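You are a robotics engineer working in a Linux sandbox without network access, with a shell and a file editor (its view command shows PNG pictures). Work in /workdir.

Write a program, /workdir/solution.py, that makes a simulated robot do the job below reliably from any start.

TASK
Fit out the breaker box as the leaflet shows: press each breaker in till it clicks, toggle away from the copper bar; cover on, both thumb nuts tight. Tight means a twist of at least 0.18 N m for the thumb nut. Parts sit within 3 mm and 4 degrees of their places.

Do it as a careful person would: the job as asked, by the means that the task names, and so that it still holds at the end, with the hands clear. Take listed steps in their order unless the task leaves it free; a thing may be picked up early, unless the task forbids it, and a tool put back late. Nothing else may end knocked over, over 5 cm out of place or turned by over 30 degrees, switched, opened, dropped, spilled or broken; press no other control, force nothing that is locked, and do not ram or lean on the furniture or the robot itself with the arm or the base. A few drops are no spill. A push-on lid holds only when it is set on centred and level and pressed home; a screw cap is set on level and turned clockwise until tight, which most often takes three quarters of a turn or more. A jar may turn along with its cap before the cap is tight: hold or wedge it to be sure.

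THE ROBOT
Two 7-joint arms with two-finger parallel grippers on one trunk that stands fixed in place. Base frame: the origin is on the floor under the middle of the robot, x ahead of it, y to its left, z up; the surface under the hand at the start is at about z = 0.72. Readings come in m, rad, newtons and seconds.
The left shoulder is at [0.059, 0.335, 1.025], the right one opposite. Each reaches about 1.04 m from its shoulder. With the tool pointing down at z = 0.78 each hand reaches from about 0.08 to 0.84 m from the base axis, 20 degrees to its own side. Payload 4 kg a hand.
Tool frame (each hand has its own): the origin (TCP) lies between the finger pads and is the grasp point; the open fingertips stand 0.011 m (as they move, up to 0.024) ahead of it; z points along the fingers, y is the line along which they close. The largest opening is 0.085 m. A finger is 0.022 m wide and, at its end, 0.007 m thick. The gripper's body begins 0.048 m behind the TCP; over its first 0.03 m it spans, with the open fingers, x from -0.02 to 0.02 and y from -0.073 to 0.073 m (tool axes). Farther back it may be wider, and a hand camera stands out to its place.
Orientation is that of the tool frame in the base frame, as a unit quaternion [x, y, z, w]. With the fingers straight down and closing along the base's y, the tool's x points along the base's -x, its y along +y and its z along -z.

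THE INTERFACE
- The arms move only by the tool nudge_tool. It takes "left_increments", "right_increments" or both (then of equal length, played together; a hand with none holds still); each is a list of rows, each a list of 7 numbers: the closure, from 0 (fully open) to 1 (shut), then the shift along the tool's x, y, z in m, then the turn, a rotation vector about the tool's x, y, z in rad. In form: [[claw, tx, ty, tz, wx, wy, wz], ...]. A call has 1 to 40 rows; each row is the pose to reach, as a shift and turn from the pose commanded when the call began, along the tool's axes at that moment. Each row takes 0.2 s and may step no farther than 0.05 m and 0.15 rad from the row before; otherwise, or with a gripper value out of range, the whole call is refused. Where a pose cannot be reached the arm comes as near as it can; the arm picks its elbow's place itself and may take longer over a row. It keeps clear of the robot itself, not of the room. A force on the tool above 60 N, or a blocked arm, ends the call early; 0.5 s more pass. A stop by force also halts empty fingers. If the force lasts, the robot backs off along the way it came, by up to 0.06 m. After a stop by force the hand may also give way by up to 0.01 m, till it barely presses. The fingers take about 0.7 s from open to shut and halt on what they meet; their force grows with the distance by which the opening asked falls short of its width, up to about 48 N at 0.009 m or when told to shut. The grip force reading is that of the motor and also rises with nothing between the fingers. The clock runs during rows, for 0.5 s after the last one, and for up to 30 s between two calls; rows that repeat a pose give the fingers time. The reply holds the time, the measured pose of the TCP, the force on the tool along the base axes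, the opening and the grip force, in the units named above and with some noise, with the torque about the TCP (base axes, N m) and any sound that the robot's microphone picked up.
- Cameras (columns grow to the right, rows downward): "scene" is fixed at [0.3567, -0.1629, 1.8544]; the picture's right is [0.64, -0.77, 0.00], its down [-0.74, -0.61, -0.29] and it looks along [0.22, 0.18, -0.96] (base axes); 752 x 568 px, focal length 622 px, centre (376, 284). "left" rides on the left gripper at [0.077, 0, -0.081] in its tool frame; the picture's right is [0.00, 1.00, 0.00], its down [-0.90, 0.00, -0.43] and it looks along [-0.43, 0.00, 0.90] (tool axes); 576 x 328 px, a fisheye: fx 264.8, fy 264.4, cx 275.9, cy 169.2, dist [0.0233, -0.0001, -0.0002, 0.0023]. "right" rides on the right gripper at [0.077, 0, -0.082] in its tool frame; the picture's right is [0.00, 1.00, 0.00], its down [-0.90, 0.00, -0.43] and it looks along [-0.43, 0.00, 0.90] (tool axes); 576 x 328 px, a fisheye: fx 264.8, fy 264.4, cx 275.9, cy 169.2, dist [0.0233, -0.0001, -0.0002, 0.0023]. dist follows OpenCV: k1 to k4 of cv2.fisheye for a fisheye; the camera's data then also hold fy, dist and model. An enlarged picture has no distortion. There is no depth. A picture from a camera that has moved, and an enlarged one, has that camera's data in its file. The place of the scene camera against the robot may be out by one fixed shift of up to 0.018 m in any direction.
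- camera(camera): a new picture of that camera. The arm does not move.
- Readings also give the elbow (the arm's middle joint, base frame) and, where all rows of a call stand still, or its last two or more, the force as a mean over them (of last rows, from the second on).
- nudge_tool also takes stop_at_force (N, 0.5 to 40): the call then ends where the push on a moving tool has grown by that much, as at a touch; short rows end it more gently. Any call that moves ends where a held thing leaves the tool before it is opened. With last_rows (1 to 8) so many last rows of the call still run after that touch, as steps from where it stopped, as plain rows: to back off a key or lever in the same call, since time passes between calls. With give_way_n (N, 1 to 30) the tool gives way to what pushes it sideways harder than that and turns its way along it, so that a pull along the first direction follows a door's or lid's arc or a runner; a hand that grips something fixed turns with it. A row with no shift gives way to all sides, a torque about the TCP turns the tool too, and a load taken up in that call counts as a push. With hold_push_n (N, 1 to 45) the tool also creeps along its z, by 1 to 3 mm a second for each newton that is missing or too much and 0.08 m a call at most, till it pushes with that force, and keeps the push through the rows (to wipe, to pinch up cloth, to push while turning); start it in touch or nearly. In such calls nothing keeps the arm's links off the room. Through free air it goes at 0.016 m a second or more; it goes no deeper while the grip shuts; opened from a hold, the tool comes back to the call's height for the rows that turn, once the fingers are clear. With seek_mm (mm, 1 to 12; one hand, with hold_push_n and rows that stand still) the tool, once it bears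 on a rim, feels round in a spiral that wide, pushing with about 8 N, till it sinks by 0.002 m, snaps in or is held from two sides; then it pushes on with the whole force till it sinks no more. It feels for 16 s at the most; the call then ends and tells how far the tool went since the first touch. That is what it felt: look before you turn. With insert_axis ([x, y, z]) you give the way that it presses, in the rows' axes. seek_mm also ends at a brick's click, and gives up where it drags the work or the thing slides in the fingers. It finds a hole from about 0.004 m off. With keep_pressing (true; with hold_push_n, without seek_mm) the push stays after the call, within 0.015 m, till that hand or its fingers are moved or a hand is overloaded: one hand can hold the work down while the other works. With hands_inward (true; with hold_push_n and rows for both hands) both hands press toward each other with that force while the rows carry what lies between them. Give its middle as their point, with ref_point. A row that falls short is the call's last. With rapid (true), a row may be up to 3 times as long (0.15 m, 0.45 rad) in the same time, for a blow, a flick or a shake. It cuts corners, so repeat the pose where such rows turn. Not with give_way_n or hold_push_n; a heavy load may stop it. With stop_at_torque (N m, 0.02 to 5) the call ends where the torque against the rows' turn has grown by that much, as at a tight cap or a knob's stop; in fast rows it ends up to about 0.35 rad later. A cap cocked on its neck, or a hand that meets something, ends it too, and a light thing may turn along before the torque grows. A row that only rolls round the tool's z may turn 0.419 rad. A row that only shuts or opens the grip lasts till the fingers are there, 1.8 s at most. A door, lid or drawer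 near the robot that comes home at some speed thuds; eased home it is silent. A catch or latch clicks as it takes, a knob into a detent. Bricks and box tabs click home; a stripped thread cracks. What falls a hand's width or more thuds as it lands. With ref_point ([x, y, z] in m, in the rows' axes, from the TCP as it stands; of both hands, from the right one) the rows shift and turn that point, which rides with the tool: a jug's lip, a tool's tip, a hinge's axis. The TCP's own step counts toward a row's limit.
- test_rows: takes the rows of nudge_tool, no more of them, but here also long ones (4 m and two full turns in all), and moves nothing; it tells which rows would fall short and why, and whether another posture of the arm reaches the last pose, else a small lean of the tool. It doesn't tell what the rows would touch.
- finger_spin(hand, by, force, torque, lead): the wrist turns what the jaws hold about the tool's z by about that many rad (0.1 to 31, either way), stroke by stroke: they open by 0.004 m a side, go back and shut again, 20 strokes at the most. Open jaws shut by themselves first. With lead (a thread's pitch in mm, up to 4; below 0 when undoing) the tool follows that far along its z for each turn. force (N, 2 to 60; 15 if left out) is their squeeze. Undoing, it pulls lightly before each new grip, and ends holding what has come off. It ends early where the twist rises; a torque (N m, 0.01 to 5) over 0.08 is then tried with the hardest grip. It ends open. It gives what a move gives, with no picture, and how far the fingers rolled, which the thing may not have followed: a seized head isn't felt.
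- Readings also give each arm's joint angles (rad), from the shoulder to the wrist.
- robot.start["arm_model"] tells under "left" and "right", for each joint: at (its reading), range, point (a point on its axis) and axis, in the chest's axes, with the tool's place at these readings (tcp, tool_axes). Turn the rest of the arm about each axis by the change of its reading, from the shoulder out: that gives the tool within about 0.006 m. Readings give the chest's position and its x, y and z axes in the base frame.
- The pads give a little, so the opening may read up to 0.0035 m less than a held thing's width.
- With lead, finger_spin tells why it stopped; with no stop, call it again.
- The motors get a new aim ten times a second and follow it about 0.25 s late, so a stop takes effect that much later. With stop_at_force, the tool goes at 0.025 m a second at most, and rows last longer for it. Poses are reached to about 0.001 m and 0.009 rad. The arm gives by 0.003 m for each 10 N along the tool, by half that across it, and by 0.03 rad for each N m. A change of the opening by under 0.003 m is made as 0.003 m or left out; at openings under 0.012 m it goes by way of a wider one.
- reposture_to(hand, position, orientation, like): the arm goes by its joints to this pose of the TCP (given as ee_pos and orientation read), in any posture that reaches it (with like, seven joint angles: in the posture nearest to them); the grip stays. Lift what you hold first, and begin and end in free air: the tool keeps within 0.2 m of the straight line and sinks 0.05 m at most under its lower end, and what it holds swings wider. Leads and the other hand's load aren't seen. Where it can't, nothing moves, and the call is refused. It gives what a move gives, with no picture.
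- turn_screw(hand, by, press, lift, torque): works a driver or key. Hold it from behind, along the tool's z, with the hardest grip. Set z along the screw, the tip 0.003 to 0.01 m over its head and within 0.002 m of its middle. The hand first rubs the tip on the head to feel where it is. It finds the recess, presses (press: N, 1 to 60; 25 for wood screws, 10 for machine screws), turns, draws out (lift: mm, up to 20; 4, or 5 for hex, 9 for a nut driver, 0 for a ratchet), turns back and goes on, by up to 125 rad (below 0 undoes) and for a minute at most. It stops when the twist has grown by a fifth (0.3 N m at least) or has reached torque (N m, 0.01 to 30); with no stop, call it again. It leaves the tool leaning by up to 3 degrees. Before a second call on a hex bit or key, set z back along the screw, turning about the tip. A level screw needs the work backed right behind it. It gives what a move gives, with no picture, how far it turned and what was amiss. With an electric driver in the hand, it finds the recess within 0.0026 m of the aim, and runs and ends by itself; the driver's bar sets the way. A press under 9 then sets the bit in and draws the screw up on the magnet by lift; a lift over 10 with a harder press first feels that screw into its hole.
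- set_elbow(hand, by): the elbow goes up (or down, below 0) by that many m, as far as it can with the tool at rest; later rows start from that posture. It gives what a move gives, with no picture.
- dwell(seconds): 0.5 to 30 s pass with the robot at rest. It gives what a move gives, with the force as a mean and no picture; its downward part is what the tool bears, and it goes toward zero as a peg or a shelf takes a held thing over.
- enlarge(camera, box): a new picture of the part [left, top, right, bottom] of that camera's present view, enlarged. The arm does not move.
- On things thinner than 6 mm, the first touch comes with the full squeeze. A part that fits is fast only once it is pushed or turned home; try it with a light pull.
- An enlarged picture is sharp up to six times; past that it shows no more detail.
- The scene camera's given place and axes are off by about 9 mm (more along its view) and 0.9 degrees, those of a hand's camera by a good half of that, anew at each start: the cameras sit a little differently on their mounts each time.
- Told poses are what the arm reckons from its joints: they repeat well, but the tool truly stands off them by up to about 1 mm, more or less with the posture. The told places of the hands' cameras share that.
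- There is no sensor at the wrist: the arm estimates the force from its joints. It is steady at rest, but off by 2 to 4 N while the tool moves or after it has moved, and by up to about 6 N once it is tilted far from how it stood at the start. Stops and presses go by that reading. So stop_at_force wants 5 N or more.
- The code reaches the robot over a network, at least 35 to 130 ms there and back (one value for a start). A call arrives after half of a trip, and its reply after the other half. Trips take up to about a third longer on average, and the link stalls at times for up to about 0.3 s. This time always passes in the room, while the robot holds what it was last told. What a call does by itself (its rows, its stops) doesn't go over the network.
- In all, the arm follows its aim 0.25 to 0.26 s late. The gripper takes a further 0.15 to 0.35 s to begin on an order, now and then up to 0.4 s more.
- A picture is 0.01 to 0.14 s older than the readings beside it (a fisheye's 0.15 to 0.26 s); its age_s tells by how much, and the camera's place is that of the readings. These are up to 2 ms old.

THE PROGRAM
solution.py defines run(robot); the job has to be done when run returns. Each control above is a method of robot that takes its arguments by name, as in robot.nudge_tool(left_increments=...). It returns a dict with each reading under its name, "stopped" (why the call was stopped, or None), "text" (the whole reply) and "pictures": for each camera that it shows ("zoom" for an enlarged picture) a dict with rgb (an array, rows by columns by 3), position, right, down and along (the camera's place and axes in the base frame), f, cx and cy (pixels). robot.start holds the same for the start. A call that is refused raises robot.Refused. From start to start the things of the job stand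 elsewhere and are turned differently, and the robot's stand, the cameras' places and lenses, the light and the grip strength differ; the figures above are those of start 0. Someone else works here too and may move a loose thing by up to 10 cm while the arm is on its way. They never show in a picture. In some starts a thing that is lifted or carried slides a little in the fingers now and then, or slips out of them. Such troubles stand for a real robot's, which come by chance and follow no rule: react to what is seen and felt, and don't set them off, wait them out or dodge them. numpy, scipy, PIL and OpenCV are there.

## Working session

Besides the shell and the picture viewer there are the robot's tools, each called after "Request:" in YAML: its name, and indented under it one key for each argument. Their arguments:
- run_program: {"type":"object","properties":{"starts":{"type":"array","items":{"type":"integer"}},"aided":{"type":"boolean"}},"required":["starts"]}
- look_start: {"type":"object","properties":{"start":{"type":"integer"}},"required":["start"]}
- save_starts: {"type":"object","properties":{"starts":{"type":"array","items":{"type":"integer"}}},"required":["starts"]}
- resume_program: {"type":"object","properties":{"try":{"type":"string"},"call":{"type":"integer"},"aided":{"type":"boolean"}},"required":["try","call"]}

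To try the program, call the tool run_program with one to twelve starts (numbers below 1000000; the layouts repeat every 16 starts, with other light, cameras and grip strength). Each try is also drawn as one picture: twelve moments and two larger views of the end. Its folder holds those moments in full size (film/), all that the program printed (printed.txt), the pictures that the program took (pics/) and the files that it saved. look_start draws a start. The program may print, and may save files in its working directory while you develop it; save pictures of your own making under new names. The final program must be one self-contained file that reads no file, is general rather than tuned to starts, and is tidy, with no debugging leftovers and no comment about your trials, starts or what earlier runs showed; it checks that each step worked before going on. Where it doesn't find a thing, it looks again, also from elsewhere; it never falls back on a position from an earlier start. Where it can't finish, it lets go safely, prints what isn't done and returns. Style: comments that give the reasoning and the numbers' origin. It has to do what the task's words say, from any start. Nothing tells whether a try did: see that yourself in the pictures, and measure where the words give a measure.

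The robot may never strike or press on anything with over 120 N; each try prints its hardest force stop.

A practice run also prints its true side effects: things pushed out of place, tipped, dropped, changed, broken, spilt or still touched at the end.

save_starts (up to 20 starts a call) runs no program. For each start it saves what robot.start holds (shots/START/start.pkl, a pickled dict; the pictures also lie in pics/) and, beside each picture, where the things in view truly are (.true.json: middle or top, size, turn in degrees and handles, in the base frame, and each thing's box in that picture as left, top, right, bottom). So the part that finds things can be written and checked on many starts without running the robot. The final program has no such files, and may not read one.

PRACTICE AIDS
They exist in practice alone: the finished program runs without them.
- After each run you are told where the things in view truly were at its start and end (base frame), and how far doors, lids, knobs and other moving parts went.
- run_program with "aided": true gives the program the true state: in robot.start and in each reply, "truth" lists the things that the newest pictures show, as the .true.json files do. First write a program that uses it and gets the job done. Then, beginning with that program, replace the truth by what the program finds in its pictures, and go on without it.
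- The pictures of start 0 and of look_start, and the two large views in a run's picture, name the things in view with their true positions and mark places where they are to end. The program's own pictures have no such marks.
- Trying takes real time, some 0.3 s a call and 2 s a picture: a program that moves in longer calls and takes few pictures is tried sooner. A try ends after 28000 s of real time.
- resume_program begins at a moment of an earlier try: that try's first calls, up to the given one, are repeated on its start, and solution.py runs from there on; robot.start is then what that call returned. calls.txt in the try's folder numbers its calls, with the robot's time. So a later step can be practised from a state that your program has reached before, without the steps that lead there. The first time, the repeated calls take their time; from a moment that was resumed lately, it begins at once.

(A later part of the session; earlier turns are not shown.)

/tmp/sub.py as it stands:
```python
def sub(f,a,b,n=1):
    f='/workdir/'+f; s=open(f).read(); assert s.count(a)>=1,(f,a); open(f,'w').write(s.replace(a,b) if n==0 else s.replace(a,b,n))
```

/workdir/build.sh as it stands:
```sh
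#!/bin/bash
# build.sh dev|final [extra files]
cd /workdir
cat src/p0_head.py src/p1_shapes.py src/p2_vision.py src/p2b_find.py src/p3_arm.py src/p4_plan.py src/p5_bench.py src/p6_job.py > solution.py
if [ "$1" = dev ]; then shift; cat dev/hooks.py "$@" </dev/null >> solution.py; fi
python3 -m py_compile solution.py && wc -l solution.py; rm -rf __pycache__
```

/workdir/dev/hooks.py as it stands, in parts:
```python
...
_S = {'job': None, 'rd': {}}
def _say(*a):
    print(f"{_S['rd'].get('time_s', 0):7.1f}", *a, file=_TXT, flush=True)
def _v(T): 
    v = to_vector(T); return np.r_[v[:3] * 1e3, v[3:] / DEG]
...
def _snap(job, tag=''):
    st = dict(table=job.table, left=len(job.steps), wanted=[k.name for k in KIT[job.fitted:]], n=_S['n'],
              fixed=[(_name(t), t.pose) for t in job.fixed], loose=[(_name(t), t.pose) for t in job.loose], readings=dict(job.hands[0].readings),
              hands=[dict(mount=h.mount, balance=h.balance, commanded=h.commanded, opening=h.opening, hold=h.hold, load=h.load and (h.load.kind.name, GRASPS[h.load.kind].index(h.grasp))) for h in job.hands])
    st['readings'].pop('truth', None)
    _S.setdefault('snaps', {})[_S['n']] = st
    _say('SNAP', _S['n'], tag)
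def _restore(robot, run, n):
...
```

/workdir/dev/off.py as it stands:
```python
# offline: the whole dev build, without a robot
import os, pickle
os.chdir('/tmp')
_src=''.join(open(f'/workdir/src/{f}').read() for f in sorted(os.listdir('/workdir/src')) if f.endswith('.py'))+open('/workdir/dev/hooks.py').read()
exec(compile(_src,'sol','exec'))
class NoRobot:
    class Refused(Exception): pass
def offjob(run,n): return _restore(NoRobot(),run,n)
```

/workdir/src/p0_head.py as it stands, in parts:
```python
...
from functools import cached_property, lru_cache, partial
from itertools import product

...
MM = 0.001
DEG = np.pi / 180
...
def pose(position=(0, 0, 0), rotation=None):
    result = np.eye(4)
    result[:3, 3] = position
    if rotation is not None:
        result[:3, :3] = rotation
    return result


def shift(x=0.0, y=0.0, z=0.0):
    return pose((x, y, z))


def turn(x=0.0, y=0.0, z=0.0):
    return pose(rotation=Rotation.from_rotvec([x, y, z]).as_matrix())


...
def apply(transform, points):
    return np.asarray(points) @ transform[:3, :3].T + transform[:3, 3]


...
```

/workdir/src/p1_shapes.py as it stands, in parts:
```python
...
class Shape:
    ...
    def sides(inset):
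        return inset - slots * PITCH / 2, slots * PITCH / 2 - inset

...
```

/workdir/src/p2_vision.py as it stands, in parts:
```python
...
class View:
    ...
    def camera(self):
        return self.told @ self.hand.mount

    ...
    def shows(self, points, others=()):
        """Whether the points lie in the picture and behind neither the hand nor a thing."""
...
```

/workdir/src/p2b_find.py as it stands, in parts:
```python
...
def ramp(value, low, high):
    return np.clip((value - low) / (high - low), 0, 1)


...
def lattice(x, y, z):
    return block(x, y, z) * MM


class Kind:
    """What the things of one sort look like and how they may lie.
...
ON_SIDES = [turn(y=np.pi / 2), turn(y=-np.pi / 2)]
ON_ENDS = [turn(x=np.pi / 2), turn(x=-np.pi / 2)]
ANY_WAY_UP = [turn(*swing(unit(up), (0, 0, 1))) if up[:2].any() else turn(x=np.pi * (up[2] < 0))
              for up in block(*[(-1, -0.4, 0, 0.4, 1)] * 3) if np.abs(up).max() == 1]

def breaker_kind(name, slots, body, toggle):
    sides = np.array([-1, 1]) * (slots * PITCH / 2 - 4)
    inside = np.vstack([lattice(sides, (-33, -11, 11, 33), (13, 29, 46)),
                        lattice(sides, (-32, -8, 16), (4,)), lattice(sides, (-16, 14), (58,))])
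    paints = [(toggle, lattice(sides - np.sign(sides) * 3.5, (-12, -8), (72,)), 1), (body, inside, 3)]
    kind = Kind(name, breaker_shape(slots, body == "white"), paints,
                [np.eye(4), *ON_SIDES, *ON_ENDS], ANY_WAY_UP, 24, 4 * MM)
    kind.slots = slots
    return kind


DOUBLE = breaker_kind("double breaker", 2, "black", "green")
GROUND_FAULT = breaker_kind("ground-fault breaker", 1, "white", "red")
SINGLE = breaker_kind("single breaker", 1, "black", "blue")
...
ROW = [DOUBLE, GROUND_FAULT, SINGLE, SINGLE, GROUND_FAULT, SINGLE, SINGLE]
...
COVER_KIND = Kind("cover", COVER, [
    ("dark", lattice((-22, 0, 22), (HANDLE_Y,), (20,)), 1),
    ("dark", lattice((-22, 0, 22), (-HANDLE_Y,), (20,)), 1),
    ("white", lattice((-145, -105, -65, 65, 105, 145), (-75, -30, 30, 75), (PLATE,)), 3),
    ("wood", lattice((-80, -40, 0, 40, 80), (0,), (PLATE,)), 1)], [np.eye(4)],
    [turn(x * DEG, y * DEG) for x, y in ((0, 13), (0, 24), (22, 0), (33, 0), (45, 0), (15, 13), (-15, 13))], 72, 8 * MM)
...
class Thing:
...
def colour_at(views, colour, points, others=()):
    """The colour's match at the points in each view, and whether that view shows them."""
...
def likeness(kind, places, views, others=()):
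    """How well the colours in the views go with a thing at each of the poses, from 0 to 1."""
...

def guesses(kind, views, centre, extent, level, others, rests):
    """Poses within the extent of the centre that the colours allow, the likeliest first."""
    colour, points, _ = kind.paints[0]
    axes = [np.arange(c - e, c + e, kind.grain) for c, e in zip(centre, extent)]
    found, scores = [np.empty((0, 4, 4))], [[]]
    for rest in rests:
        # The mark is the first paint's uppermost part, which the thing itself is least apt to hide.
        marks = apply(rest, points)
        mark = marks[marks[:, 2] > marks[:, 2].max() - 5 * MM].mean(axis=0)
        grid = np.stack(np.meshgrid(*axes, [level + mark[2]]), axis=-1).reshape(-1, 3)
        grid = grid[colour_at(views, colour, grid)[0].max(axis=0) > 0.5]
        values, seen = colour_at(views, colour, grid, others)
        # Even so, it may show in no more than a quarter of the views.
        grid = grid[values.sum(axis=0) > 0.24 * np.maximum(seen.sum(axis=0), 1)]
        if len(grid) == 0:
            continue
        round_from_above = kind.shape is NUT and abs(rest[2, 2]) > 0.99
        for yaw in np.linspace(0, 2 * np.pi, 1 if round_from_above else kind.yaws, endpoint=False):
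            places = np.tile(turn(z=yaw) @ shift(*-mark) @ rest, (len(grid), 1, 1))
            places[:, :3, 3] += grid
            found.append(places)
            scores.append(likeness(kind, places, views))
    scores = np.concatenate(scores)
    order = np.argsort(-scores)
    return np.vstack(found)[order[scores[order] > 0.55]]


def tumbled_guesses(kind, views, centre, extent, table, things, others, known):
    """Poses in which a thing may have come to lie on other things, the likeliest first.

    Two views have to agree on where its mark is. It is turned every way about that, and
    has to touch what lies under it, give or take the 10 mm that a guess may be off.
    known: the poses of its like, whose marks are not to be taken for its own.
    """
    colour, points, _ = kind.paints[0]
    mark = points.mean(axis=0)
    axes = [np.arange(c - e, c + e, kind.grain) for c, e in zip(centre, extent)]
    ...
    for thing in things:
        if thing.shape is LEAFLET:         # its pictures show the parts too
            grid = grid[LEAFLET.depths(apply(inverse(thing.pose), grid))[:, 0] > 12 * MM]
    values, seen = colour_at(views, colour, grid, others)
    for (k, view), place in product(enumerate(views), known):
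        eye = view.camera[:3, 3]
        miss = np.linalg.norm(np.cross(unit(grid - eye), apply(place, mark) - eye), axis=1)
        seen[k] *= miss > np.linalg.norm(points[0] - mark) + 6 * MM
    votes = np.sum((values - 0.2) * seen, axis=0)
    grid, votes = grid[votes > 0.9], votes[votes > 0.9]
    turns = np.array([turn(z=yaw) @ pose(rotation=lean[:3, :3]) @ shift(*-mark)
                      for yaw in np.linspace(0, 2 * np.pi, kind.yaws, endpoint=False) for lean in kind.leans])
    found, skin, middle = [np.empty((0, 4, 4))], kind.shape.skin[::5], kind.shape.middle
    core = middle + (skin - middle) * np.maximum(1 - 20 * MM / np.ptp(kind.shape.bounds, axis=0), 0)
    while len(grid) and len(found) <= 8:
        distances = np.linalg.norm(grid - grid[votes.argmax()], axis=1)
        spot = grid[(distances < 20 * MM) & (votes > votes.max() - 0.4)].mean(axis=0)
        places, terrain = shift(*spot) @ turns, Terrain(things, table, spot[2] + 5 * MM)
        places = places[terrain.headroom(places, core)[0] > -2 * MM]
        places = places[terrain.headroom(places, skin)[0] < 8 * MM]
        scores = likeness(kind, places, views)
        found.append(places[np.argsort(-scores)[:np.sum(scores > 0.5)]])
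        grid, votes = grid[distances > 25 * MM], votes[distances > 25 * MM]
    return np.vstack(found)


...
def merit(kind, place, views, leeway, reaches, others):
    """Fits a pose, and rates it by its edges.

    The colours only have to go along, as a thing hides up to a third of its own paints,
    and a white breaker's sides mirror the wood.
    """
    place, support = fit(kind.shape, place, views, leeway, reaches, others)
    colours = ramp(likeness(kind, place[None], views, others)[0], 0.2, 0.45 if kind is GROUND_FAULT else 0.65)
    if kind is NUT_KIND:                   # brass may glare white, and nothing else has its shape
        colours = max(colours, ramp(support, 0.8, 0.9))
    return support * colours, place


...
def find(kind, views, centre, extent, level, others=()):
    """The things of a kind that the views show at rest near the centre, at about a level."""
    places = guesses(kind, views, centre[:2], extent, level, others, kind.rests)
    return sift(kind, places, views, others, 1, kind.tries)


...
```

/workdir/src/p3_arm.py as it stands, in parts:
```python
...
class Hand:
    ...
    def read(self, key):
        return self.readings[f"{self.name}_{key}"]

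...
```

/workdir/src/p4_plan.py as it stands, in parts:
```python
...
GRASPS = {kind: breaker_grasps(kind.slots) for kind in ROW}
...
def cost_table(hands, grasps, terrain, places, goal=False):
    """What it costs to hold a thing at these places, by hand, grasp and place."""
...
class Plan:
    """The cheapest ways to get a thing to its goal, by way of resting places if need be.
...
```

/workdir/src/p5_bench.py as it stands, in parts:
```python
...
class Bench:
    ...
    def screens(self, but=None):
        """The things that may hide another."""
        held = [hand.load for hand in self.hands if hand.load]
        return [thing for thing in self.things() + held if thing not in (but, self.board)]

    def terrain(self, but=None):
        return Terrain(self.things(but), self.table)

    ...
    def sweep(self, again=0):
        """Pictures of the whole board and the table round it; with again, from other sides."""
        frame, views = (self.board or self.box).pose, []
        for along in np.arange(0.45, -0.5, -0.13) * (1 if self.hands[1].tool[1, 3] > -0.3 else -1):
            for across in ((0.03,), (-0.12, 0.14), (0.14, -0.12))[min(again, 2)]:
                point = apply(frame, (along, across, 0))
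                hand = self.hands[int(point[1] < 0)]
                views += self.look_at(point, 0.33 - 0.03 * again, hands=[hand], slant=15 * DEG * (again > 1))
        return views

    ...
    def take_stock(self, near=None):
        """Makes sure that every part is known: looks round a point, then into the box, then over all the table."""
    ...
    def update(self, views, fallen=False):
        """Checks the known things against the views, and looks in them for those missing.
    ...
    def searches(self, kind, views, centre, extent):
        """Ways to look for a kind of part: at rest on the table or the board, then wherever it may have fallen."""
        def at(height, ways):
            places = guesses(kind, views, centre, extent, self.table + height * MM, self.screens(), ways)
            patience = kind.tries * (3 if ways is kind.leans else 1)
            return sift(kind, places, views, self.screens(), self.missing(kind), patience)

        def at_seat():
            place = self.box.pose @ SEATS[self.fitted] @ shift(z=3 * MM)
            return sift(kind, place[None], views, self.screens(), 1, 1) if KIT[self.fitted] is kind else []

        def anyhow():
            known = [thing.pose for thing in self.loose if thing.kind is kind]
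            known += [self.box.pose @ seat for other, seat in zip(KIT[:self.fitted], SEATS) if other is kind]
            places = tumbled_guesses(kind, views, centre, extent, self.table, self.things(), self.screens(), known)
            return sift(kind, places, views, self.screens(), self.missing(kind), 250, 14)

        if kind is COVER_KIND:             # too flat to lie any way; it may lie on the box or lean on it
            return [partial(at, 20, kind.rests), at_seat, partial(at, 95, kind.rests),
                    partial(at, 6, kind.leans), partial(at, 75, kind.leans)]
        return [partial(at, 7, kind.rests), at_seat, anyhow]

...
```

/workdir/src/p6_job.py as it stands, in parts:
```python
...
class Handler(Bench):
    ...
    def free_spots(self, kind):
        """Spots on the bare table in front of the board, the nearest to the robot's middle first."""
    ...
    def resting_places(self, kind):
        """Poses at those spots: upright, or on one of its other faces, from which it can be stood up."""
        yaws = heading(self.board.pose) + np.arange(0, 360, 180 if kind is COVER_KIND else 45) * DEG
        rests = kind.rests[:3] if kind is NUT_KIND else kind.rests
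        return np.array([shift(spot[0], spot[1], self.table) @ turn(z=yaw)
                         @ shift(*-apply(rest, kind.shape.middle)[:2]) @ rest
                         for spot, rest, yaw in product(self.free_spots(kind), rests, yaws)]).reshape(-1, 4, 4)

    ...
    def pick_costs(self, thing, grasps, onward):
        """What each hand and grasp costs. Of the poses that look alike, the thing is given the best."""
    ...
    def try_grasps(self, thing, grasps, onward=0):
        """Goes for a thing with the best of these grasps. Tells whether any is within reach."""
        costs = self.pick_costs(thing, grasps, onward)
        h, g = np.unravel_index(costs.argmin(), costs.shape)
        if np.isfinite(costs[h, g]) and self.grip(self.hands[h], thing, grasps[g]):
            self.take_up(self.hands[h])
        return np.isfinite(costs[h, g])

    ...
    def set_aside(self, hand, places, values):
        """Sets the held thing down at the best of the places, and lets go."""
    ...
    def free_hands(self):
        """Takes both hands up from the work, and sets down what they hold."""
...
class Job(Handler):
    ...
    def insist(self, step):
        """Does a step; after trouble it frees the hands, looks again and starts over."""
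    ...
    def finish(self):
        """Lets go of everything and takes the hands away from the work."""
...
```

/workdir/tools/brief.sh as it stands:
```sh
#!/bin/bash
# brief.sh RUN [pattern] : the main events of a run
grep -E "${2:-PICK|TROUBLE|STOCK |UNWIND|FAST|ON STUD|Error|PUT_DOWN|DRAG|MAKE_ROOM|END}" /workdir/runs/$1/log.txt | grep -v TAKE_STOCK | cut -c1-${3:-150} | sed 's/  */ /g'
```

```bash
cd /workdir && cp -r src /tmp/src_041 && python3 - <<'E'
import sys; sys.path.insert(0,'/tmp')
from sub import sub
f='src/p2b_find.py'
sub(f,'''ON_ENDS = [turn(x=np.pi / 2), turn(x=-np.pi / 2)]
''','''ON_ENDS = [turn(x=np.pi / 2), turn(x=-np.pi / 2)]
ON_HEAD = [turn(x=angle * DEG) for angle in (134, -141, -162)]     # on two of toggle, nose and shoulder
''')
sub(f,'''    kind.slots = slots
    return kind
''','''    kind.slots = slots
    # On its head it hides the toggle, and is known by its case alone.
    kind.on_head = Kind(name, kind.shape, paints[1:], ON_HEAD, [], 24, 4 * MM, tries=40)
    return kind
''')
sub(f,'''def guesses(kind, views, centre, extent, level, others, rests):
    """Poses within the extent of the centre that the colours allow, the likeliest first."""
    colour, points, _ = kind.paints[0]
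    axes = [np.arange(c - e, c + e, kind.grain) for c, e in zip(centre, extent)]
''','''def spread(centre, extent, grain, level):
    """A level grid of points within the extent of the centre."""
    axes = [np.arange(c - e, c + e, grain) for c, e in zip(centre, extent)]
    return np.stack(np.meshgrid(*axes, [level]), axis=-1).reshape(-1, 3)


def peaks(grid, votes, least, radius):
    """The middles of the clusters of points with at least so many votes, the strongest first."""
    grid, votes = grid[votes > least], votes[votes > least]
    while len(grid):
        distances = np.linalg.norm(grid - grid[votes.argmax()], axis=1)
        yield grid[(distances < 0.8 * radius) & (votes > votes.max() - 0.4)].mean(axis=0)
        grid, votes = grid[distances > radius], votes[distances > radius]


def guesses(kind, views, centre, extent, level, others, rests):
    """Poses within the extent of the centre that the colours allow, the likeliest first."""
    colour, points, _ = kind.paints[0]
''')
sub(f,'''        grid = np.stack(np.meshgrid(*axes, [level + mark[2]]), axis=-1).reshape(-1, 3)
''','''        grid = spread(centre, extent, kind.grain, level + mark[2])
''')
sub(f,'''    axes = [np.arange(c - e, c + e, kind.grain) for c, e in zip(centre, extent)]
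    ground = np.stack(np.meshgrid(*axes, [table]), axis=-1).reshape(-1, 3)
''','''    ground = spread(centre, extent, kind.grain, table)
''')
sub(f,'''    votes = np.sum((values - 0.2) * seen, axis=0)
    grid, votes = grid[votes > 0.9], votes[votes > 0.9]
''','')
sub(f,'''    while len(grid) and len(found) <= 8:
        distances = np.linalg.norm(grid - grid[votes.argmax()], axis=1)
        spot = grid[(distances < 20 * MM) & (votes > votes.max() - 0.4)].mean(axis=0)
''','''    for spot in islice(peaks(grid, np.sum((values - 0.2) * seen, axis=0), 0.9, 25 * MM), 8):
''')
sub(f,'''        grid, votes = grid[distances > 25 * MM], votes[distances > 25 * MM]
    return np.vstack(found)
''','''    return np.vstack(found)


def stray_spots(colour, views, centre, extent, table, others):
    """Where a patch of 20 mm shows a colour, at a breaker's half height, with nothing known there or behind it."""
    grid = spread(centre, extent, 7 * MM, table + 45 * MM)
    values, seen = colour_at(views, colour, grid[:, None] + lattice((-7, 0, 7), (-7, 0, 7), (0,)))
    for k, view in enumerate(views):
        eye = view.camera[:3, 3]
        seen[k] *= view.shows(eye + (grid - eye) * (eye[2] - table) / (eye[2] - grid[:, 2:]), others)[:, None]
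    return islice(peaks(grid, np.sum((values - 0.4) * seen, axis=0).mean(axis=1), 0.4, 50 * MM), 6)
''')
sub(f,'''    colours = ramp(likeness(kind, place[None], views, others)[0], 0.2, 0.45 if kind is GROUND_FAULT else 0.65)
''','''    enough = 0.45 if kind.shape is GROUND_FAULT.shape else 0.65
    colours = ramp(likeness(kind, place[None], views, others)[0], 0.2, enough)
''')
sub('src/p0_head.py','from itertools import product','from itertools import islice, product')
f='src/p5_bench.py'
sub(f,'''        if kind is COVER_KIND:             # too flat''','''        def on_head():
            spots = stray_spots(kind.on_head.paints[0][0], views, centre, extent, self.table, self.screens())
            return [Thing(kind, thing.pose) for spot in spots for thing in
                    find(kind.on_head, views, spot, (45 * MM, 45 * MM), self.table + 6 * MM, self.screens())]

        if kind is COVER_KIND:             # too flat''')
sub(f,'''        return [partial(at, 7, kind.rests), at_seat, anyhow]''','''        return [partial(at, 7, kind.rests), at_seat, anyhow] + [on_head] * (kind in ROW)''')
sub(f,'''            for across in ((0.03,), (-0.12, 0.14), (0.14, -0.12))[min(again, 2)]:''','''            for across in ((0.03,), (-0.33, -0.12, 0.14), (0.14, -0.1, -0.3))[again]:''')
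sub(f,'''        """Pictures of the whole board and the table round it; with again, from other sides."""''','''        """Pictures of the whole board and the table round it; with again, of all the table and from other sides."""''')
E
cat > dev/heads.py <<'E'
# stress test: parts are stood on their heads, forgotten, and have to be found again
def _stand(job, kind, which, where=None):
    rest = kind.on_head.rests[which]
    spots = [np.r_[where[:2], job.table + where[2] * MM]] if where else [np.r_[s[:2], job.table] for s in job.free_spots(kind)]
    places = np.array([shift(*s) @ turn(z=yaw) @ shift(*-apply(rest, kind.shape.middle)[:2]) @ rest for s in spots for yaw in np.arange(0, 360, 30) * DEG + 0.2])
    onward = cost_table(job.hands, GRASPS[kind], job.terrain(), places).min(axis=2)
    for _ in range(3):
        try:
            things = [t for t in job.loose if t.kind is kind and t.pose[2, 2] > -0.5]
            thing = min(things, key=lambda t: job.pick_costs(t, GRASPS[kind], onward).min())
            if not job.try_grasps(thing, GRASPS[kind], onward): _say('NO GRASP'); return
            for hand in job.hands:
                if hand.load:
                    job.set_aside(hand, places, 0); _say('STOOD', kind.name, _v(thing.pose), thing.middle * 1e3); return thing
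        except Trouble as t:
            job.free_hands(); job.take_stock(t.where)
def _heads(robot, run, n, todo, steps):
    _S.update(limit=n + 900)
    job = _restore(robot, run, n)
    stood = [_stand(job, *a) for a in todo]
    for t in stood:
        if t in job.loose: job.loose.remove(t)
    _snap(job, 'stood')
    job.take_stock()
    for _ in range(steps):
        if job.steps and job.insist(job.steps[0][1]): job.steps.pop(0)
    job.finish(); print('left', len(job.steps))
E
cat > /tmp/t.py <<'E'
def _test(robot):
    _heads(robot, '040_start67', 33, [(DOUBLE, 0), (GROUND_FAULT, 2, (0.27, 0.2, 0)), (SINGLE, 1, (0.3, -0.15, 0))], 4)
E
./build.sh dev dev/heads.py /tmp/t.py
```

```text
2325 solution.py
```

Request:
resume_program:
  try: "040_start67"
  call: 33

```text
start 67: the program ran to its end; ended at 436 s after 181 calls; force stops 0; side effects: none; picture: runs/043_start67/film.png
truly, at the start (base frame, m): breaker cover middle [0.595, -0.31, 0.753], turned -90.0 degrees; double breaker middle [0.759, 0.465, 0.757], turned 125.0 degrees; ground-fault breaker middle [0.631, 0.477, 0.743], turned 90.0 degrees; single breaker middle [0.525, 0.24, 0.744], turned -39.0 degrees; single breaker middle [0.698, 0.289, 0.744], turned -141.0 degrees; ground-fault breaker middle [0.66, 0.228, 0.744], turned -89.0 degrees; single breaker middle [0.551, 0.369, 0.744], turned -58.0 degrees; single breaker middle [0.658, 0.387, 0.744], turned -88.0 degrees; thumb nut middle [0.758, -0.385, 0.74], turned 0.0 degrees; thumb nut middle [0.816, -0.35, 0.733], turned -86.0 degrees; breaker box middle [0.595, 0.03, 0.771], turned -90.0 degrees; breaker box kit board middle [0.64, -0.01, 0.73], turned -90.0 degrees
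truly, at the end (base frame, m): breaker cover middle [0.595, -0.31, 0.753], turned -90.0 degrees; double breaker middle [0.595, 0.106, 0.782], turned -90.0 degrees; ground-fault breaker middle [0.595, 0.068, 0.782], turned -90.0 degrees; single breaker middle [0.525, 0.24, 0.744], turned -42.0 degrees; single breaker middle [0.698, 0.289, 0.744], turned -141.0 degrees; ground-fault breaker middle [0.66, 0.228, 0.744], turned -91.0 degrees; single breaker middle [0.595, 0.017, 0.782], turned -90.0 degrees; single breaker middle [0.595, 0.043, 0.782], turned -90.0 degrees; thumb nut middle [0.758, -0.385, 0.74], turned 0.0 degrees; thumb nut middle [0.816, -0.35, 0.733], turned -86.0 degrees
left 6
```

```bash
cd /workdir; tools/brief.sh 043_start67 "PICK|TROUBLE|STOCK|STOOD|NO GRASP|confirm|Error|END|SNAP" 230
```

```text
 0.0 NO GRASP
 0.0 NO GRASP
 0.0 NO GRASP
 0.0 SNAP 33 stood
 0.0 SNAP 33 the double breaker in place 1
 0.0 PICK left double breaker [758.5 465. 758.2] tilt 90 width 74 final False fwd [-1. -0. -0.] tooltilt 0
 67.9 confirm double breaker True 0.88 2 [0.88, 0.92] [-1.9 1.3 0.3 0.2 -0. 0. ]
 90.5 PICK right double breaker [ 384.3 -130.1 744.5] tilt 90 width 40 final False fwd [-0.8 -0. -0.6] tooltilt 35
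 104.4 confirm double breaker True 0.95 2 [0.95, 0.95] [ 0.8 -0.3 1. 0.6 0. 0. ]
 127.2 PICK left double breaker [384.4 -10.1 756.9] tilt 0 width 40 final True fwd [ 0. 0. -1.] tooltilt 0
 139.9 confirm double breaker True 0.79 54 [0.79, 0.79] [-0.5 1.2 1.1 0. -0. 0.1]
 153.9 SNAP 78 fetched
 170.3 SNAP 87 the ground-fault breaker in place 2
 170.3 PICK left ground-fault breaker [631.4 476.9 743.9] tilt 94 width 40 final False fwd [-1. -0. -0.] tooltilt 16
 176.9 confirm ground-fault breaker True 0.95 1 [0.95] [ 0.9 0.2 0.7 0.1 -1.6 -0.2]
 198.4 PICK right ground-fault breaker [384.4 -70.1 731.8] tilt 90 width 40 final False fwd [-0.8 -0. -0.6] tooltilt 35
 212.4 confirm ground-fault breaker True 0.92 2 [0.92, 0.93] [ 1. 0.3 1.1 -0. -0. 0. ]
 234.4 PICK right ground-fault breaker [384.4 49.9 756.9] tilt 0 width 40 final True fwd [ 0. 0. -1.] tooltilt 0
 239.1 confirm ground-fault breaker True 0.81 2 [0.81, 0.81] [-0.9 0.1 1.2 0. 0. -0. ]
 252.2 SNAP 128 fetched
 268.8 SNAP 137 the single breaker in place 3
 268.8 PICK left single breaker [657.6 386.8 744.6] tilt 90 width 40 final False fwd [-0.8 -0. -0.6] tooltilt 35
 284.9 confirm single breaker True 0.94 2 [0.94, 0.94] [-0. -0. 0.6 -0.2 -0. 0. ]
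 309.1 PICK left single breaker [384.4 -70.1 756.9] tilt 0 width 40 final True fwd [ 0. 0. -1.] tooltilt 0
 315.0 confirm single breaker True 0.88 2 [0.88, 0.88] [-0.6 0.4 1. -0. -0. 0. ]
 332.1 SNAP 165 fetched
 350.8 SNAP 175 the single breaker in place 4
 350.8 PICK left single breaker [550.4 369.8 744.7] tilt 90 width 40 final False fwd [-0.6 -0. -0.8] tooltilt 55
 362.5 confirm single breaker True 0.97 2 [0.97, 0.97] [-0.1 0.2 0.4 0.2 -0. 0. ]
 382.8 PICK left single breaker [384.4 -70.1 756.9] tilt 0 width 40 final True fwd [ 0. 0. -1.] tooltilt 0
 392.7 confirm single breaker True 0.88 2 [0.88, 0.88] [-0.4 -0.4 0.9 -0. -0. 0. ]
 409.8 SNAP 201 fetched
 435.8 END cpu 31.013906688
```

```bash
cd /workdir && python3 - <<'E'
s=open('dev/heads.py').read()
a=s.index("    onward = cost_table"); b=s.index("def _heads")
s=s[:a]+'''    thing = None
    for _ in range(7):
        try:
            rests = job.resting_places(kind); allp = np.vstack([places, rests]); n = len(places)
            costs = cost_table(job.hands, GRASPS[kind], job.terrain(), allp); value = np.r_[np.zeros(n), np.full(len(rests), np.inf)]
            for _ in range(5):
                onward = np.min(costs + value, axis=2); value[n:] = 4 + np.min(costs + onward[:, :, None], axis=(0, 1))[n:]
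            if thing not in job.loose:
                thing = min([t for t in job.loose if t.kind is kind and t.pose[2, 2] > -0.5], key=lambda t: job.pick_costs(t, GRASPS[kind], onward).min())
            if not job.try_grasps(thing, GRASPS[kind], onward): _say('NO GRASP'); return
            for hand in job.hands:
                if hand.load:
                    job.set_aside(hand, allp, value)
                    if thing.pose[2, 2] < -0.5: _say('STOOD', kind.name, _v(thing.pose), thing.middle * 1e3); return thing
        except Trouble as t:
            job.free_hands(); job.take_stock(t.where)
'''+s[b:]
open('dev/heads.py','w').write(s)
E
cat > /tmp/chk.py <<'E'
exec(open('/workdir/dev/off.py').read())
job=offjob('040_start67',33)
for kind in (DOUBLE,SINGLE):
  for which in range(3):
    rest=kind.on_head.rests[which]
    places = np.array([shift(0.33,0,job.table) @ turn(z=yaw) @ shift(*-apply(rest, kind.shape.middle)[:2]) @ rest for yaw in np.arange(0, 360, 30) * DEG + 0.2])
    c=cost_table(job.hands, GRASPS[kind], job.terrain(), places)
    plan=Plan(job.hands, job.terrain(), kind, job.box.pose@SEATS[0], job.resting_places(kind))
    print(kind.name, which, np.isfinite(c.min(axis=(0,2))).sum(), (c+plan.onward[:,:,None]).min(axis=(0,1)))
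E
python3 /tmp/chk.py
```

```text
double breaker 0 6 [11.7 10.8 10.6 10.6 10.4 11.9 11.6 13.6 13.6 13.6 13.5 11.2]
double breaker 1 6 [12.1 13.5 13.7 13.8 13.6 11.8 13.9 10.6 10.6 10.6 10.4 13.9]
double breaker 2 6 [10.4  9.7 10.2 10.4  9.2  9.6 10.3 10.4 13.3 13.3 10.4  9.8]
single breaker 0 6 [11.7 10.7 10.5 10.6 10.4 11.9 11.6 13.6 13.7 13.6 13.6 11.2]
single breaker 1 6 [12.2 13.6 13.8 13.8 13.6 11.8 14.  10.6 10.6 10.7 10.4 14. ]
single breaker 2 6 [10.4  9.7 10.2 10.5  9.3  9.8 10.4 10.4 13.4 13.4 10.5  9.9]
```

```bash
cd /workdir && ./build.sh dev dev/heads.py /tmp/t.py
```

```text
2330 solution.py
```

Request:
resume_program:
  try: "040_start67"
  call: 33

```text
start 67: the program ran to its end; ended at 1600 s after 677 calls; force stops 0; side effects: none; picture: runs/044_start67/film.png
truly, at the start (base frame, m): breaker cover middle [0.595, -0.31, 0.753], turned -90.0 degrees; double breaker middle [0.759, 0.465, 0.757], turned 125.0 degrees; ground-fault breaker middle [0.631, 0.477, 0.743], turned 90.0 degrees; single breaker middle [0.525, 0.24, 0.744], turned -39.0 degrees; single breaker middle [0.698, 0.289, 0.744], turned -141.0 degrees; ground-fault breaker middle [0.66, 0.228, 0.744], turned -89.0 degrees; single breaker middle [0.551, 0.369, 0.744], turned -58.0 degrees; single breaker middle [0.658, 0.387, 0.744], turned -88.0 degrees; thumb nut middle [0.758, -0.385, 0.74], turned 0.0 degrees; thumb nut middle [0.816, -0.35, 0.733], turned -86.0 degrees; breaker box middle [0.595, 0.03, 0.771], turned -90.0 degrees; breaker box kit board middle [0.64, -0.01, 0.73], turned -90.0 degrees
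truly, at the end (base frame, m): breaker cover middle [0.595, -0.31, 0.753], turned -90.0 degrees; double breaker middle [0.595, 0.106, 0.782], turned -90.0 degrees; ground-fault breaker middle [0.27, 0.201, 0.755], turned -19.0 degrees; single breaker middle [0.525, 0.24, 0.744], turned -43.0 degrees; single breaker middle [0.595, 0.018, 0.782], turned -90.0 degrees; ground-fault breaker middle [0.595, 0.068, 0.782], turned -90.0 degrees; single breaker middle [0.595, 0.043, 0.782], turned -90.0 degrees; single breaker middle [0.296, -0.152, 0.754], turned -80.0 degrees; thumb nut middle [0.758, -0.385, 0.74], turned 0.0 degrees; thumb nut middle [0.816, -0.35, 0.733], turned -86.0 degrees
left 6
```

```bash
cd /workdir && tools/brief.sh $(ls runs | tail -1) "PICK|TROUBLE|STOCK|STOOD|NO GRASP|confirm|Error|END|SNAP" 250 | grep -v "confirm.*True 0.[89]"
```

```text
 0.0 PICK left double breaker [758.5 465. 758.2] tilt 90 width 74 final False fwd [-1. -0. -0.] tooltilt 0
 87.1 PICK right double breaker [ 384.3 -130.1 744.5] tilt 90 width 40 final False fwd [-0.8 -0. -0.6] tooltilt 35
 123.0 PICK left double breaker [384.4 -10.1 756.9] tilt 0 width 50.8 final False fwd [-0. -0.7 -0.7] tooltilt 45
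 155.9 PICK right double breaker [384.5 109.9 756.7] tilt 90 width 50.8 final False fwd [-0. -1. -0.] tooltilt 0
 188.3 STOOD double breaker [ 359. -121.6 781.1 112.7 81.1 34.4] [ 384.3 -130.1 755.3]
 188.3 PICK left ground-fault breaker [631.4 476.9 743.9] tilt 94 width 40 final False fwd [-1. -0. -0.] tooltilt 16
 221.9 PICK right ground-fault breaker [384.4 -10.1 731.8] tilt 90 width 74 final False fwd [-0.8 0. 0.6] tooltilt 35
 255.4 STOOD ground-fault breaker [ 266.3 189.1 789.7 -160.1 26.1 -4.1] [270. 200. 754.3]
 255.4 PICK left single breaker [657.6 386.8 744.6] tilt 90 width 40 final False fwd [-0.6 -0. -0.8] tooltilt 55
 277.2 TROUBLE in grip ('the grip on the single breaker is 0 mm wide',) [657.3 388. 744.2]
 289.5 confirm single breaker True 0.0 67 [0.88, 0.88] [ 0.2 55.6 -12.7 2.9 0. -0. ]
 289.5 STOCK [('gro', [659, 228, 744], 90), ('sin', [550, 369, 744], 90), ('sin', [712, 385, 744], 90), ('sin', [526, 241, 746], 90), ('sin', [698, 289, 744], 90), ('cov', [595, -310, 753], 0), ('thu', [758, -385, 741], 0), ('thu', [815, -350, 734]
 289.5 PICK left single breaker [712.4 385. 744.4] tilt 90 width 40 final False fwd [-0.7 -0. -0.7] tooltilt 45
 327.2 PICK left single breaker [384.5 109.9 756.9] tilt 0 width 25.4 final False fwd [ 0. 0.7 -0.7] tooltilt 45
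 354.2 PICK right single breaker [384.4 -10.1 756.7] tilt 90 width 25.4 final False fwd [ 0. 1. -0.] tooltilt 0
 384.2 PICK left single breaker [384.5 229.9 756.7] tilt 90 width 25.4 final False fwd [0. 0.7 0.7] tooltilt 45
 415.4 STOOD single breaker [ 277.1 -154.7 782.1 -113.3 92.7 -32.8] [ 300. -150. 753.2]
 415.4 SNAP 197 stood
 448.9 STOCK {'fallen': False} [('gro', [660, 228, 745], 90), ('sin', [551, 369, 745], 90), ('sin', [525, 239, 745], 90), ('sin', [698, 288, 745], 90), ('cov', [595, -310, 754], 0), ('thu', [758, -385, 741], 0), ('thu', [816, -350, 733], 90)] missin
 546.6 confirm thumb nut True 0.73 57 [0.73, 0.69] [ 0.5 0.2 -0.7 -0. 0. -0.1]
 546.6 confirm thumb nut True 0.78 65 [0.78, 0.69] [0.3 0.8 0.2 0.8 0. 0. ]
 546.6 STOCK {'fallen': False} [('gro', [660, 228, 745], 90), ('sin', [551, 369, 744], 90), ('sin', [526, 240, 745], 90), ('sin', [698, 289, 744], 90), ('cov', [595, -310, 754], 0), ('thu', [758, -385, 740], 0), ('thu', [816, -351, 733], 90)] missin
 637.5 confirm double breaker True 0.71 33 [0.35, 0.68] [-0. -0. 0.1 -0.4 0.2 0. ]
 679.4 confirm single breaker False 0.3 30 [0.26, 0.29] [ 0. 0. 0. 0. -0. 0.]
 679.4 confirm single breaker True 0.52 44 [0.44, 0.64] [-15.8 -32.8 71.3 155.1 -0.4 21.8]
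 679.4 STOCK {'fallen': True} [('gro', [660, 229, 745], 90), ('sin', [551, 369, 745], 90), ('sin', [525, 240, 745], 90), ('sin', [698, 289, 745], 90), ('cov', [595, -310, 753], 0), ('thu', [758, -385, 741], 0), ('thu', [816, -350, 734], 90), ('dou',
 679.4 SNAP 323 the double breaker in place 1
 679.4 PICK right double breaker [ 814.5 -110.4 791.3] tilt 153 width 50.8 final False fwd [ 0. -0. 1.] tooltilt 27
 695.5 confirm double breaker False 0.33 13 [0.27, 0.33] [ 0. 0. 0. -0. 0. -0.]
 702.9 confirm double breaker False 0.27 23 [0.16, 0.26] [ 0. 0. 0. -0. 0. -0.]
 710.6 STOCK [('gro', [660, 229, 745], 90), ('sin', [551, 369, 745], 90), ('sin', [525, 240, 745], 90), ('sin', [698, 289, 745], 90), ('cov', [595, -310, 753], 0), ('thu', [758, -385, 740], 0), ('thu', [816, -350, 733], 90), ('sin', [795, 83, 807],
 738.1 confirm double breaker False 0.19 2 [0.19, 0.25] [-0. -0. -0. 0. 0. 0.]
 738.1 confirm ground-fault breaker False 0.43 68 [0.35, 0.44] [ 0. 0. 0. 0. -0. -0.]
 738.1 STOCK {'fallen': True} [('gro', [660, 229, 745], 90), ('sin', [551, 369, 745], 90), ('sin', [525, 240, 745], 90), ('sin', [698, 289, 745], 90), ('cov', [595, -310, 753], 0), ('thu', [758, -385, 740], 0), ('thu', [816, -350, 733], 90), ('sin',
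 760.5 confirm ground-fault breaker False 0.0 2 [0.0, 0.0] [ 0. 0. 0. -0. 0. 0.]
 798.2 confirm ground-fault breaker False 0.42 87 [0.36, 0.47] [ 0. -0. 0. 0. 0. 0.]
 806.8 confirm ground-fault breaker True 0.3 33 [0.77, 0.77] [-12.6 -5.4 55.2 44.9 86.7 50.1]
 806.8 STOCK {'fallen': True} [('sin', [551, 369, 745], 90), ('sin', [525, 240, 745], 90), ('sin', [697, 289, 744], 90), ('cov', [595, -310, 753], 0), ('thu', [758, -384, 741], 0), ('thu', [816, -350, 733], 90), ('sin', [795, 83, 807], 19), ('dou', 
 806.8 PICK right double breaker [ 383.9 -130.9 754.3] tilt 132 width 50.8 final False fwd [-0. -1. -0.] tooltilt 42
 839.1 PICK left double breaker [384.5 109.9 756.7] tilt 90 width 50.8 final False fwd [-0. -0.7 -0.7] tooltilt 45
 875.2 PICK left double breaker [ 384.3 -130.1 756.9] tilt 0 width 40 final True fwd [ 0. 0. -1.] tooltilt 0
 882.6 confirm double breaker True 0.79 47 [0.64, 0.79] [ 0.4 -1.7 1. 0. -0. -0.2]
 896.4 SNAP 400 fetched
 913.0 SNAP 409 the ground-fault breaker in place 2
 913.0 PICK left ground-fault breaker [660.2 228.9 743.4] tilt 90 width 74 final False fwd [-1. -0. -0.] tooltilt 0
 944.0 PICK right ground-fault breaker [ 384.3 -130.1 731.8] tilt 90 width 40 final False fwd [-0.8 -0. -0.6] tooltilt 35
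 980.6 PICK left ground-fault breaker [384.4 -10.1 756.9] tilt 0 width 40 final True fwd [ 0. 0. -1.] tooltilt 0
 1007.4 SNAP 455 fetched
 1026.4 SNAP 465 the single breaker in place 3
 1026.4 PICK left single breaker [794.6 82.7 807.1] tilt 19 width 25.4 final False fwd [-0. -0.7 -0.7] tooltilt 32
 1032.0 confirm single breaker False 0.03 12 [0.3, 0.43] [ 0. -0. 0. -0. 0. 0.]
 1039.5 confirm single breaker False 0.2 30 [0.19, 0.16] [ 0. -0. 0. -0. 0. 0.]
 1047.7 STOCK [('sin', [551, 369, 745], 90), ('sin', [525, 240, 745], 90), ('sin', [698, 288, 745], 90), ('cov', [595, -310, 753], 0), ('thu', [758, -384, 741], 0), ('thu', [816, -350, 733], 90)] missing ['ground-fault breaker', 'single breaker']
 1052.4 confirm single breaker True 0.6 62 [0.55, 0.7] [ 0.8 -5.8 -1.2 -7.9 -6.1 5.7]
 1052.4 STOCK {'fallen': True} [('sin', [551, 369, 745], 90), ('sin', [525, 240, 745], 90), ('sin', [698, 288, 745], 90), ('cov', [595, -310, 753], 0), ('thu', [758, -384, 741], 0), ('thu', [816, -350, 733], 90), ('sin', [818, -113, 769], 0)] missing
 1052.4 PICK left single breaker [ 817.6 -112.8 769.5] tilt 0 width 40 final False fwd [-0.7 -0. -0.7] tooltilt 45
 1075.0 confirm single breaker False 0.51 19 [0.0, 0.36] [ 0. 0. -0. 0. 0. 0.]
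 1090.0 confirm single breaker False 0.52 36 [0.01, 0.54] [ 0. 0. -0. 0. 0. 0.]
 1098.2 STOCK [('sin', [551, 369, 745], 90), ('sin', [525, 240, 745], 90), ('sin', [698, 288, 745], 90), ('cov', [595, -310, 753], 0), ('thu', [758, -384, 740], 0), ('thu', [816, -350, 733], 90)] missing ['ground-fault breaker', 'single breaker']
 1135.3 confirm single breaker False 0.32 2 [0.32, 0.31] [ 0. 0. -0. 0. -0. 0.]
 1135.3 STOCK {'fallen': True} [('sin', [551, 369, 745], 90), ('sin', [525, 240, 745], 90), ('sin', [698, 288, 745], 90), ('cov', [595, -310, 753], 0), ('thu', [758, -384, 740], 0), ('thu', [816, -350, 733], 90)] missing ['ground-fault breaker', 'sin
 1151.7 STOCK {'fallen': True} [('sin', [551, 369, 745], 90), ('sin', [525, 240, 745], 90), ('sin', [697, 289, 744], 90), ('cov', [595, -310, 753], 0), ('thu', [758, -384, 740], 0), ('thu', [816, -350, 733], 90)] missing ['ground-fault breaker', 'sin
 1207.1 STOCK {'fallen': False} [('sin', [551, 369, 745], 90), ('sin', [525, 240, 744], 88), ('sin', [698, 289, 745], 90), ('cov', [595, -310, 754], 0), ('thu', [758, -385, 740], 0), ('thu', [816, -350, 733], 90)] missing ['ground-fault breaker', 'si
 1303.1 STOCK {'fallen': False} [('sin', [551, 369, 744], 90), ('sin', [526, 239, 745], 90), ('sin', [698, 289, 744], 90), ('cov', [595, -310, 754], 0), ('thu', [758, -385, 741], 0), ('thu', [816, -350, 733], 90)] missing ['ground-fault breaker', 'si
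 1391.6 STOCK {'fallen': True} [('sin', [551, 369, 745], 90), ('sin', [525, 239, 745], 90), ('sin', [698, 289, 745], 90), ('cov', [595, -310, 753], 0), ('thu', [758, -385, 741], 0), ('thu', [815, -350, 734], 90), ('sin', [296, -152, 754], 140)] missi
 1391.6 PICK left single breaker [551. 368.7 745. ] tilt 90 width 40 final False fwd [-0.6 -0. -0.8] tooltilt 55
 1448.5 PICK left single breaker [384.4 -70.1 756.9] tilt 0 width 40 final True fwd [ 0. 0. -1.] tooltilt 0
 1476.2 SNAP 648 fetched
 1493.0 SNAP 657 the single breaker in place 4
 1493.0 PICK left single breaker [698.1 289. 745. ] tilt 90 width 74 final False fwd [-1. -0. -0.] tooltilt 0
 1519.4 PICK right single breaker [384.4 -70.1 731.8] tilt 90 width 40 final False fwd [-0.8 -0. -0.6] tooltilt 35
 1555.5 PICK right single breaker [384.4 49.9 756.9] tilt 0 width 40 final True fwd [ 0. 0. -1.] tooltilt 0
 1573.9 SNAP 697 fetched
 1600.3 END cpu 355.100045161
```

```bash
cd /workdir && cat dev/cases.py | head -50; grep -n "pic " runs/044_start67/log.txt | awk '$1+0>0' | awk '{print $2,$3,$5,$6,$7,$8}' | sed -n 45,130p | tr '\n' ';' | cut -c1-3500
```

```text
# offline: the near search after each drop in the stress runs
exec(open('/workdir/dev/off.py').read())
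_lib=open('/workdir/dev/lib.py').read(); exec(_lib[_lib.index('np.set_print'):])
def cases(runs):
    for run in runs:
        S=pickle.load(open(f'/workdir/runs/{run}/snaps.pkl','rb')); L=logs(run)
        for line in open(f'/workdir/runs/{run}/log.txt'):
            if 'SNAP' in line and 'dropped' in line:
                n=int(line.split()[2]); idx=[i for i,e in enumerate(L) if e['n']>n][:3]
                idx=[i for i in idx if L[i]['who'][-2]=='look_at' and L[i]['who'][-3]!='sweep']
                yield run,n,offjob(run,n),idx,L
472.6 #225 44 l look_at sweep;474.9 #227 45 l look_at sweep;478.3 #229 46 l look_at sweep;482.5 #231 47 l look_at sweep;485.2 #233 48 l look_at sweep;489.4 #235 49 l look_at sweep;493.6 #237 50 l look_at sweep;496.4 #239 51 l look_at sweep;500.5 #241 52 l look_at sweep;509.1 #244 53 r look_at sweep;512.0 #246 54 r look_at sweep;516.2 #248 55 r look_at sweep;520.4 #250 56 r look_at sweep;523.1 #252 57 r look_at sweep;527.3 #254 58 r look_at sweep;531.3 #256 59 r look_at sweep;533.7 #258 60 r look_at sweep;537.1 #260 61 r look_at sweep;541.5 #262 62 r look_at sweep;544.0 #264 63 r look_at sweep;546.6 #266 64 r look_at sweep;565.5 #270 65 l look_at sweep;568.1 #272 66 l look_at sweep;570.5 #274 67 l look_at sweep;574.3 #276 68 l look_at sweep;576.9 #278 69 l look_at sweep;579.5 #280 70 l look_at sweep;583.2 #282 71 l look_at sweep;585.8 #284 72 l look_at sweep;588.1 #286 73 l look_at sweep;591.9 #288 74 l look_at sweep;594.5 #290 75 l look_at sweep;597.0 #292 76 l look_at sweep;605.8 #295 77 r look_at sweep;608.4 #297 78 r look_at sweep;611.0 #299 79 r look_at sweep;615.1 #301 80 r look_at sweep;617.7 #303 81 r look_at sweep;620.3 #305 82 r look_at sweep;624.0 #307 83 r look_at sweep;626.6 #309 84 r look_at sweep;628.8 #311 85 r look_at sweep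;632.6 #313 86 r look_at sweep;635.2 #315 87 r look_at sweep;637.5 #317 88 r look_at sweep;675.2 #321 89 l look_at look_round;679.4 #323 90 l look_at look_round;695.5 #327 91 r come_over grip;699.2 #329 92 r look_at look_round;702.9 #331 93 r look_at look_round;707.0 #333 94 r look_at look_round;710.6 #335 95 r look_at look_round;717.2 #337 96 r look_at look_round;734.9 #339 97 r look_at look_round;738.1 #341 98 r look_at look_round;746.8 #344 99 r look_at look_round;750.6 #346 100 r look_at look_round;760.5 #349 101 l look_at look_round;794.2 #352 102 l look_at look_round;798.2 #354 103 l look_at look_round;804.6 #356 104 l look_at look_round;806.8 #358 105 l look_at look_round;819.6 #361 106 r come_over grip;828.8 #367 107 r check_hold g;833.8 #370 108 r check_hold g;853.1 #377 109 l come_over grip;862.3 #383 110 l check_hold g;869.8 #387 111 l check_hold g;882.6 #392 112 l come_over grip;892.8 #398 113 l check_hold g;896.4 #400 114 l aim g;900.2 #402 115 l aim g;922.3 #412 116 l come_over grip;931.5 #418 117 l check_hold g;938.3 #422 118 l check_hold g;958.6 #429 119 r come_over grip;967.8 #435 120 r check_hold g;975.1 #438 121 r check_hold g;994.0 #446 122 l come_over grip;1003.5 #452 123 l check_hold g;1007.4 #455 124 l aim g;1011.2 #457 125 l aim g;1032.0 #467 126 l come_over grip;1035.9 #469 127 l look_at look_round;1039.5 #471 128 l look_at look_round;1044.1 #473 129 l look_at look_round;
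```

```bash
cd /workdir && sed -n '/np.set_print/,$p' dev/lib.py | head -60; cat tools/show.py | head -30
```

```text
np.set_printoptions(precision=2,suppress=True,linewidth=170)
class FakeHand:
    def __init__(s,name,lens): s.name=name; s.lens=lens; s.mount=np.eye(4); s.w=0.085
    def read(s,k): return s.w
class T:
    def __init__(s,shape,pose): s.shape=shape; s.pose=pose
def load(run):
    L=pickle.load(open(f'/workdir/runs/{run}/log.pkl','rb')); H={}; V=[]
    for l in L[1:]:
        if l['hand'] not in H: H[l['hand']]=FakeHand(l['hand'],inverse(l['tool'])@told_camera(l['pic']))
        h=H[l['hand']]; h.w=l['width']; v=View(l['pic'],h); v.tag=l['tag']; v.raw=l['pic']['rgb']; V.append(v)
    return L[0]['truth'],H,V
def draw(v,items,scale=2,others=(),gamma=0.7,crop=None):
    im=(255*(v.raw[:,:,::-1]/255.)**gamma).astype(np.uint8)
    im=cv2.resize(im,None,fx=scale,fy=scale,interpolation=cv2.INTER_CUBIC); allp=[]
    for k,(shape,place) in enumerate(items):
        idx=v.visible_edges(shape,place,others)
        px=(v.project(apply(place,shape.points[idx]))+.5)*scale-.5; allp.append(px)
        for p in px: cv2.circle(im,tuple((p*16).astype(int)),14,[(0,0,255),(0,255,0),(255,0,255),(0,255,255),(255,255,0)][k%5],-1,cv2.LINE_AA,4)
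    if crop is not None:
        p=np.vstack(allp)
        if len(p):
            a=np.maximum(p.min(0)-crop,0).astype(int); b=(p.max(0)+crop).astype(int); im=im[a[1]:b[1],a[0]:b[0]]
    return im
def tile(ims,cols,w,path='/tmp/m.png'):
    ims=[cv2.resize(i,None,fx=w/max(i.shape[1],1),fy=w/max(i.shape[1],1),interpolation=cv2.INTER_AREA) for i in ims]
    ims=[np.pad(i[:,:w],((0,0),(0,max(0,w-i.shape[1])),(0,0))) for i in ims]
    rows=[]
    for i in range(0,len(ims),cols):
        r=ims[i:i+cols]; h=max(x.shape[0] for x in r)
        rows.append(np.hstack([np.pad(x,((0,h-x.shape[0]),(0,0),(0,0))) for x in r]+[np.zeros((h,w,3),np.uint8)]*(cols-len(r))))
    cv2.imwrite(path,np.vstack(rows))
def true_box(truth):
    c=[t for t in truth if t['name']=='breaker box'][0]['centre']
    return shift(c[0],c[1],0.732)@turn(z=-np.pi/2)
KINDS={k.name:k for k in (DOUBLE,GROUND_FAULT,SINGLE,NUT_KIND,COVER_KIND,BOX_KIND)}
def logview(e):
    h=FakeHand(e['hand'],e['lens']); h.mount=e['mount']; h.balance=e['balance']; h.w=e['width']
    pic=dict(e['pic']); pic['rgb']=cv2.imdecode(pic['jpg'],1); v=View(pic,h); v.raw=pic['rgb']; v.e=e
    v.things=[Thing(KINDS.get(n),p,{'board':BOARD,'leaflet':LEAFLET,'wall':WALL,'box':box_shape(e['widths'],*e.get('extra',()))}.get(n)) for n,p in e['things']]
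    v.screens=[t for t in v.things if t.shape is not BOARD]
    return v
def logs(run): return pickle.load(open(f'/workdir/runs/{run}/log.pkl','rb'))
def label(im,s):
    im=np.ascontiguousarray(im); cv2.putText(im,str(s),(5,int(im.shape[1]/18)+4),0,im.shape[1]/650,(0,0,255),max(1,im.shape[1]//350)); return im
def V6(T): v=to_vector(T); return np.r_[v[:3]*1e3,v[3:]/DEG]
def surveys(names=None):
    """(name, views, truth, box, screens) of the first sweep of logged runs"""
    M=pickle.load(open('/workdir/dev/mounts.pkl','rb'))
    import glob,os
    for run in names or sorted(os.path.basename(os.path.dirname(p)) for p in glob.glob('/workdir/runs/0[01]*/log.pkl')):
        if run<'008': continue
        if run[:3]=='008':
            s=int(run[9:]); truth,H,V=load(run)
            for n,h in H.items():
                h.mount,B=M[s,n]; vs=[v for v in V if v.hand is h and v.tag=='box']
                P=apply(B,lattice((-140,-120,120,140),(-9,9),(66,))); c=np.median(np.vstack([v.sample(v.rgb,v.project(P))[v.shows(P)] for v in vs]),0); h.balance=np.float32(c.mean()/c)
            vs=[v for v in V if v.tag=='survey']
        else:
            L=logs(run); es=[e for e in L if e['who'][-3]=='sweep'][:8]; vs=[logview(e) for e in es]; B=es[0]['things'][0][1]
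# show.py run cols width idx... : logged pictures with what the program believed before each
exec(open('/workdir/dev/lib.py').read())
L=logs(sys.argv[1]); ims=[]
for i in sys.argv[4:]:
    plain=i.endswith('p'); i=int(i.rstrip('p')); e=L[i]; v=logview(e)
    items=[(KINDS[e['load']].shape,v.tool@e['hold'])] if e['load'] else []
    items+=[(t.shape,t.pose) for t in v.things]
    ims.append(label(draw(v,[] if plain else items,2),f"{i} {e['who'][-2]}"))
tile(ims,int(sys.argv[2]),int(sys.argv[3]))
```

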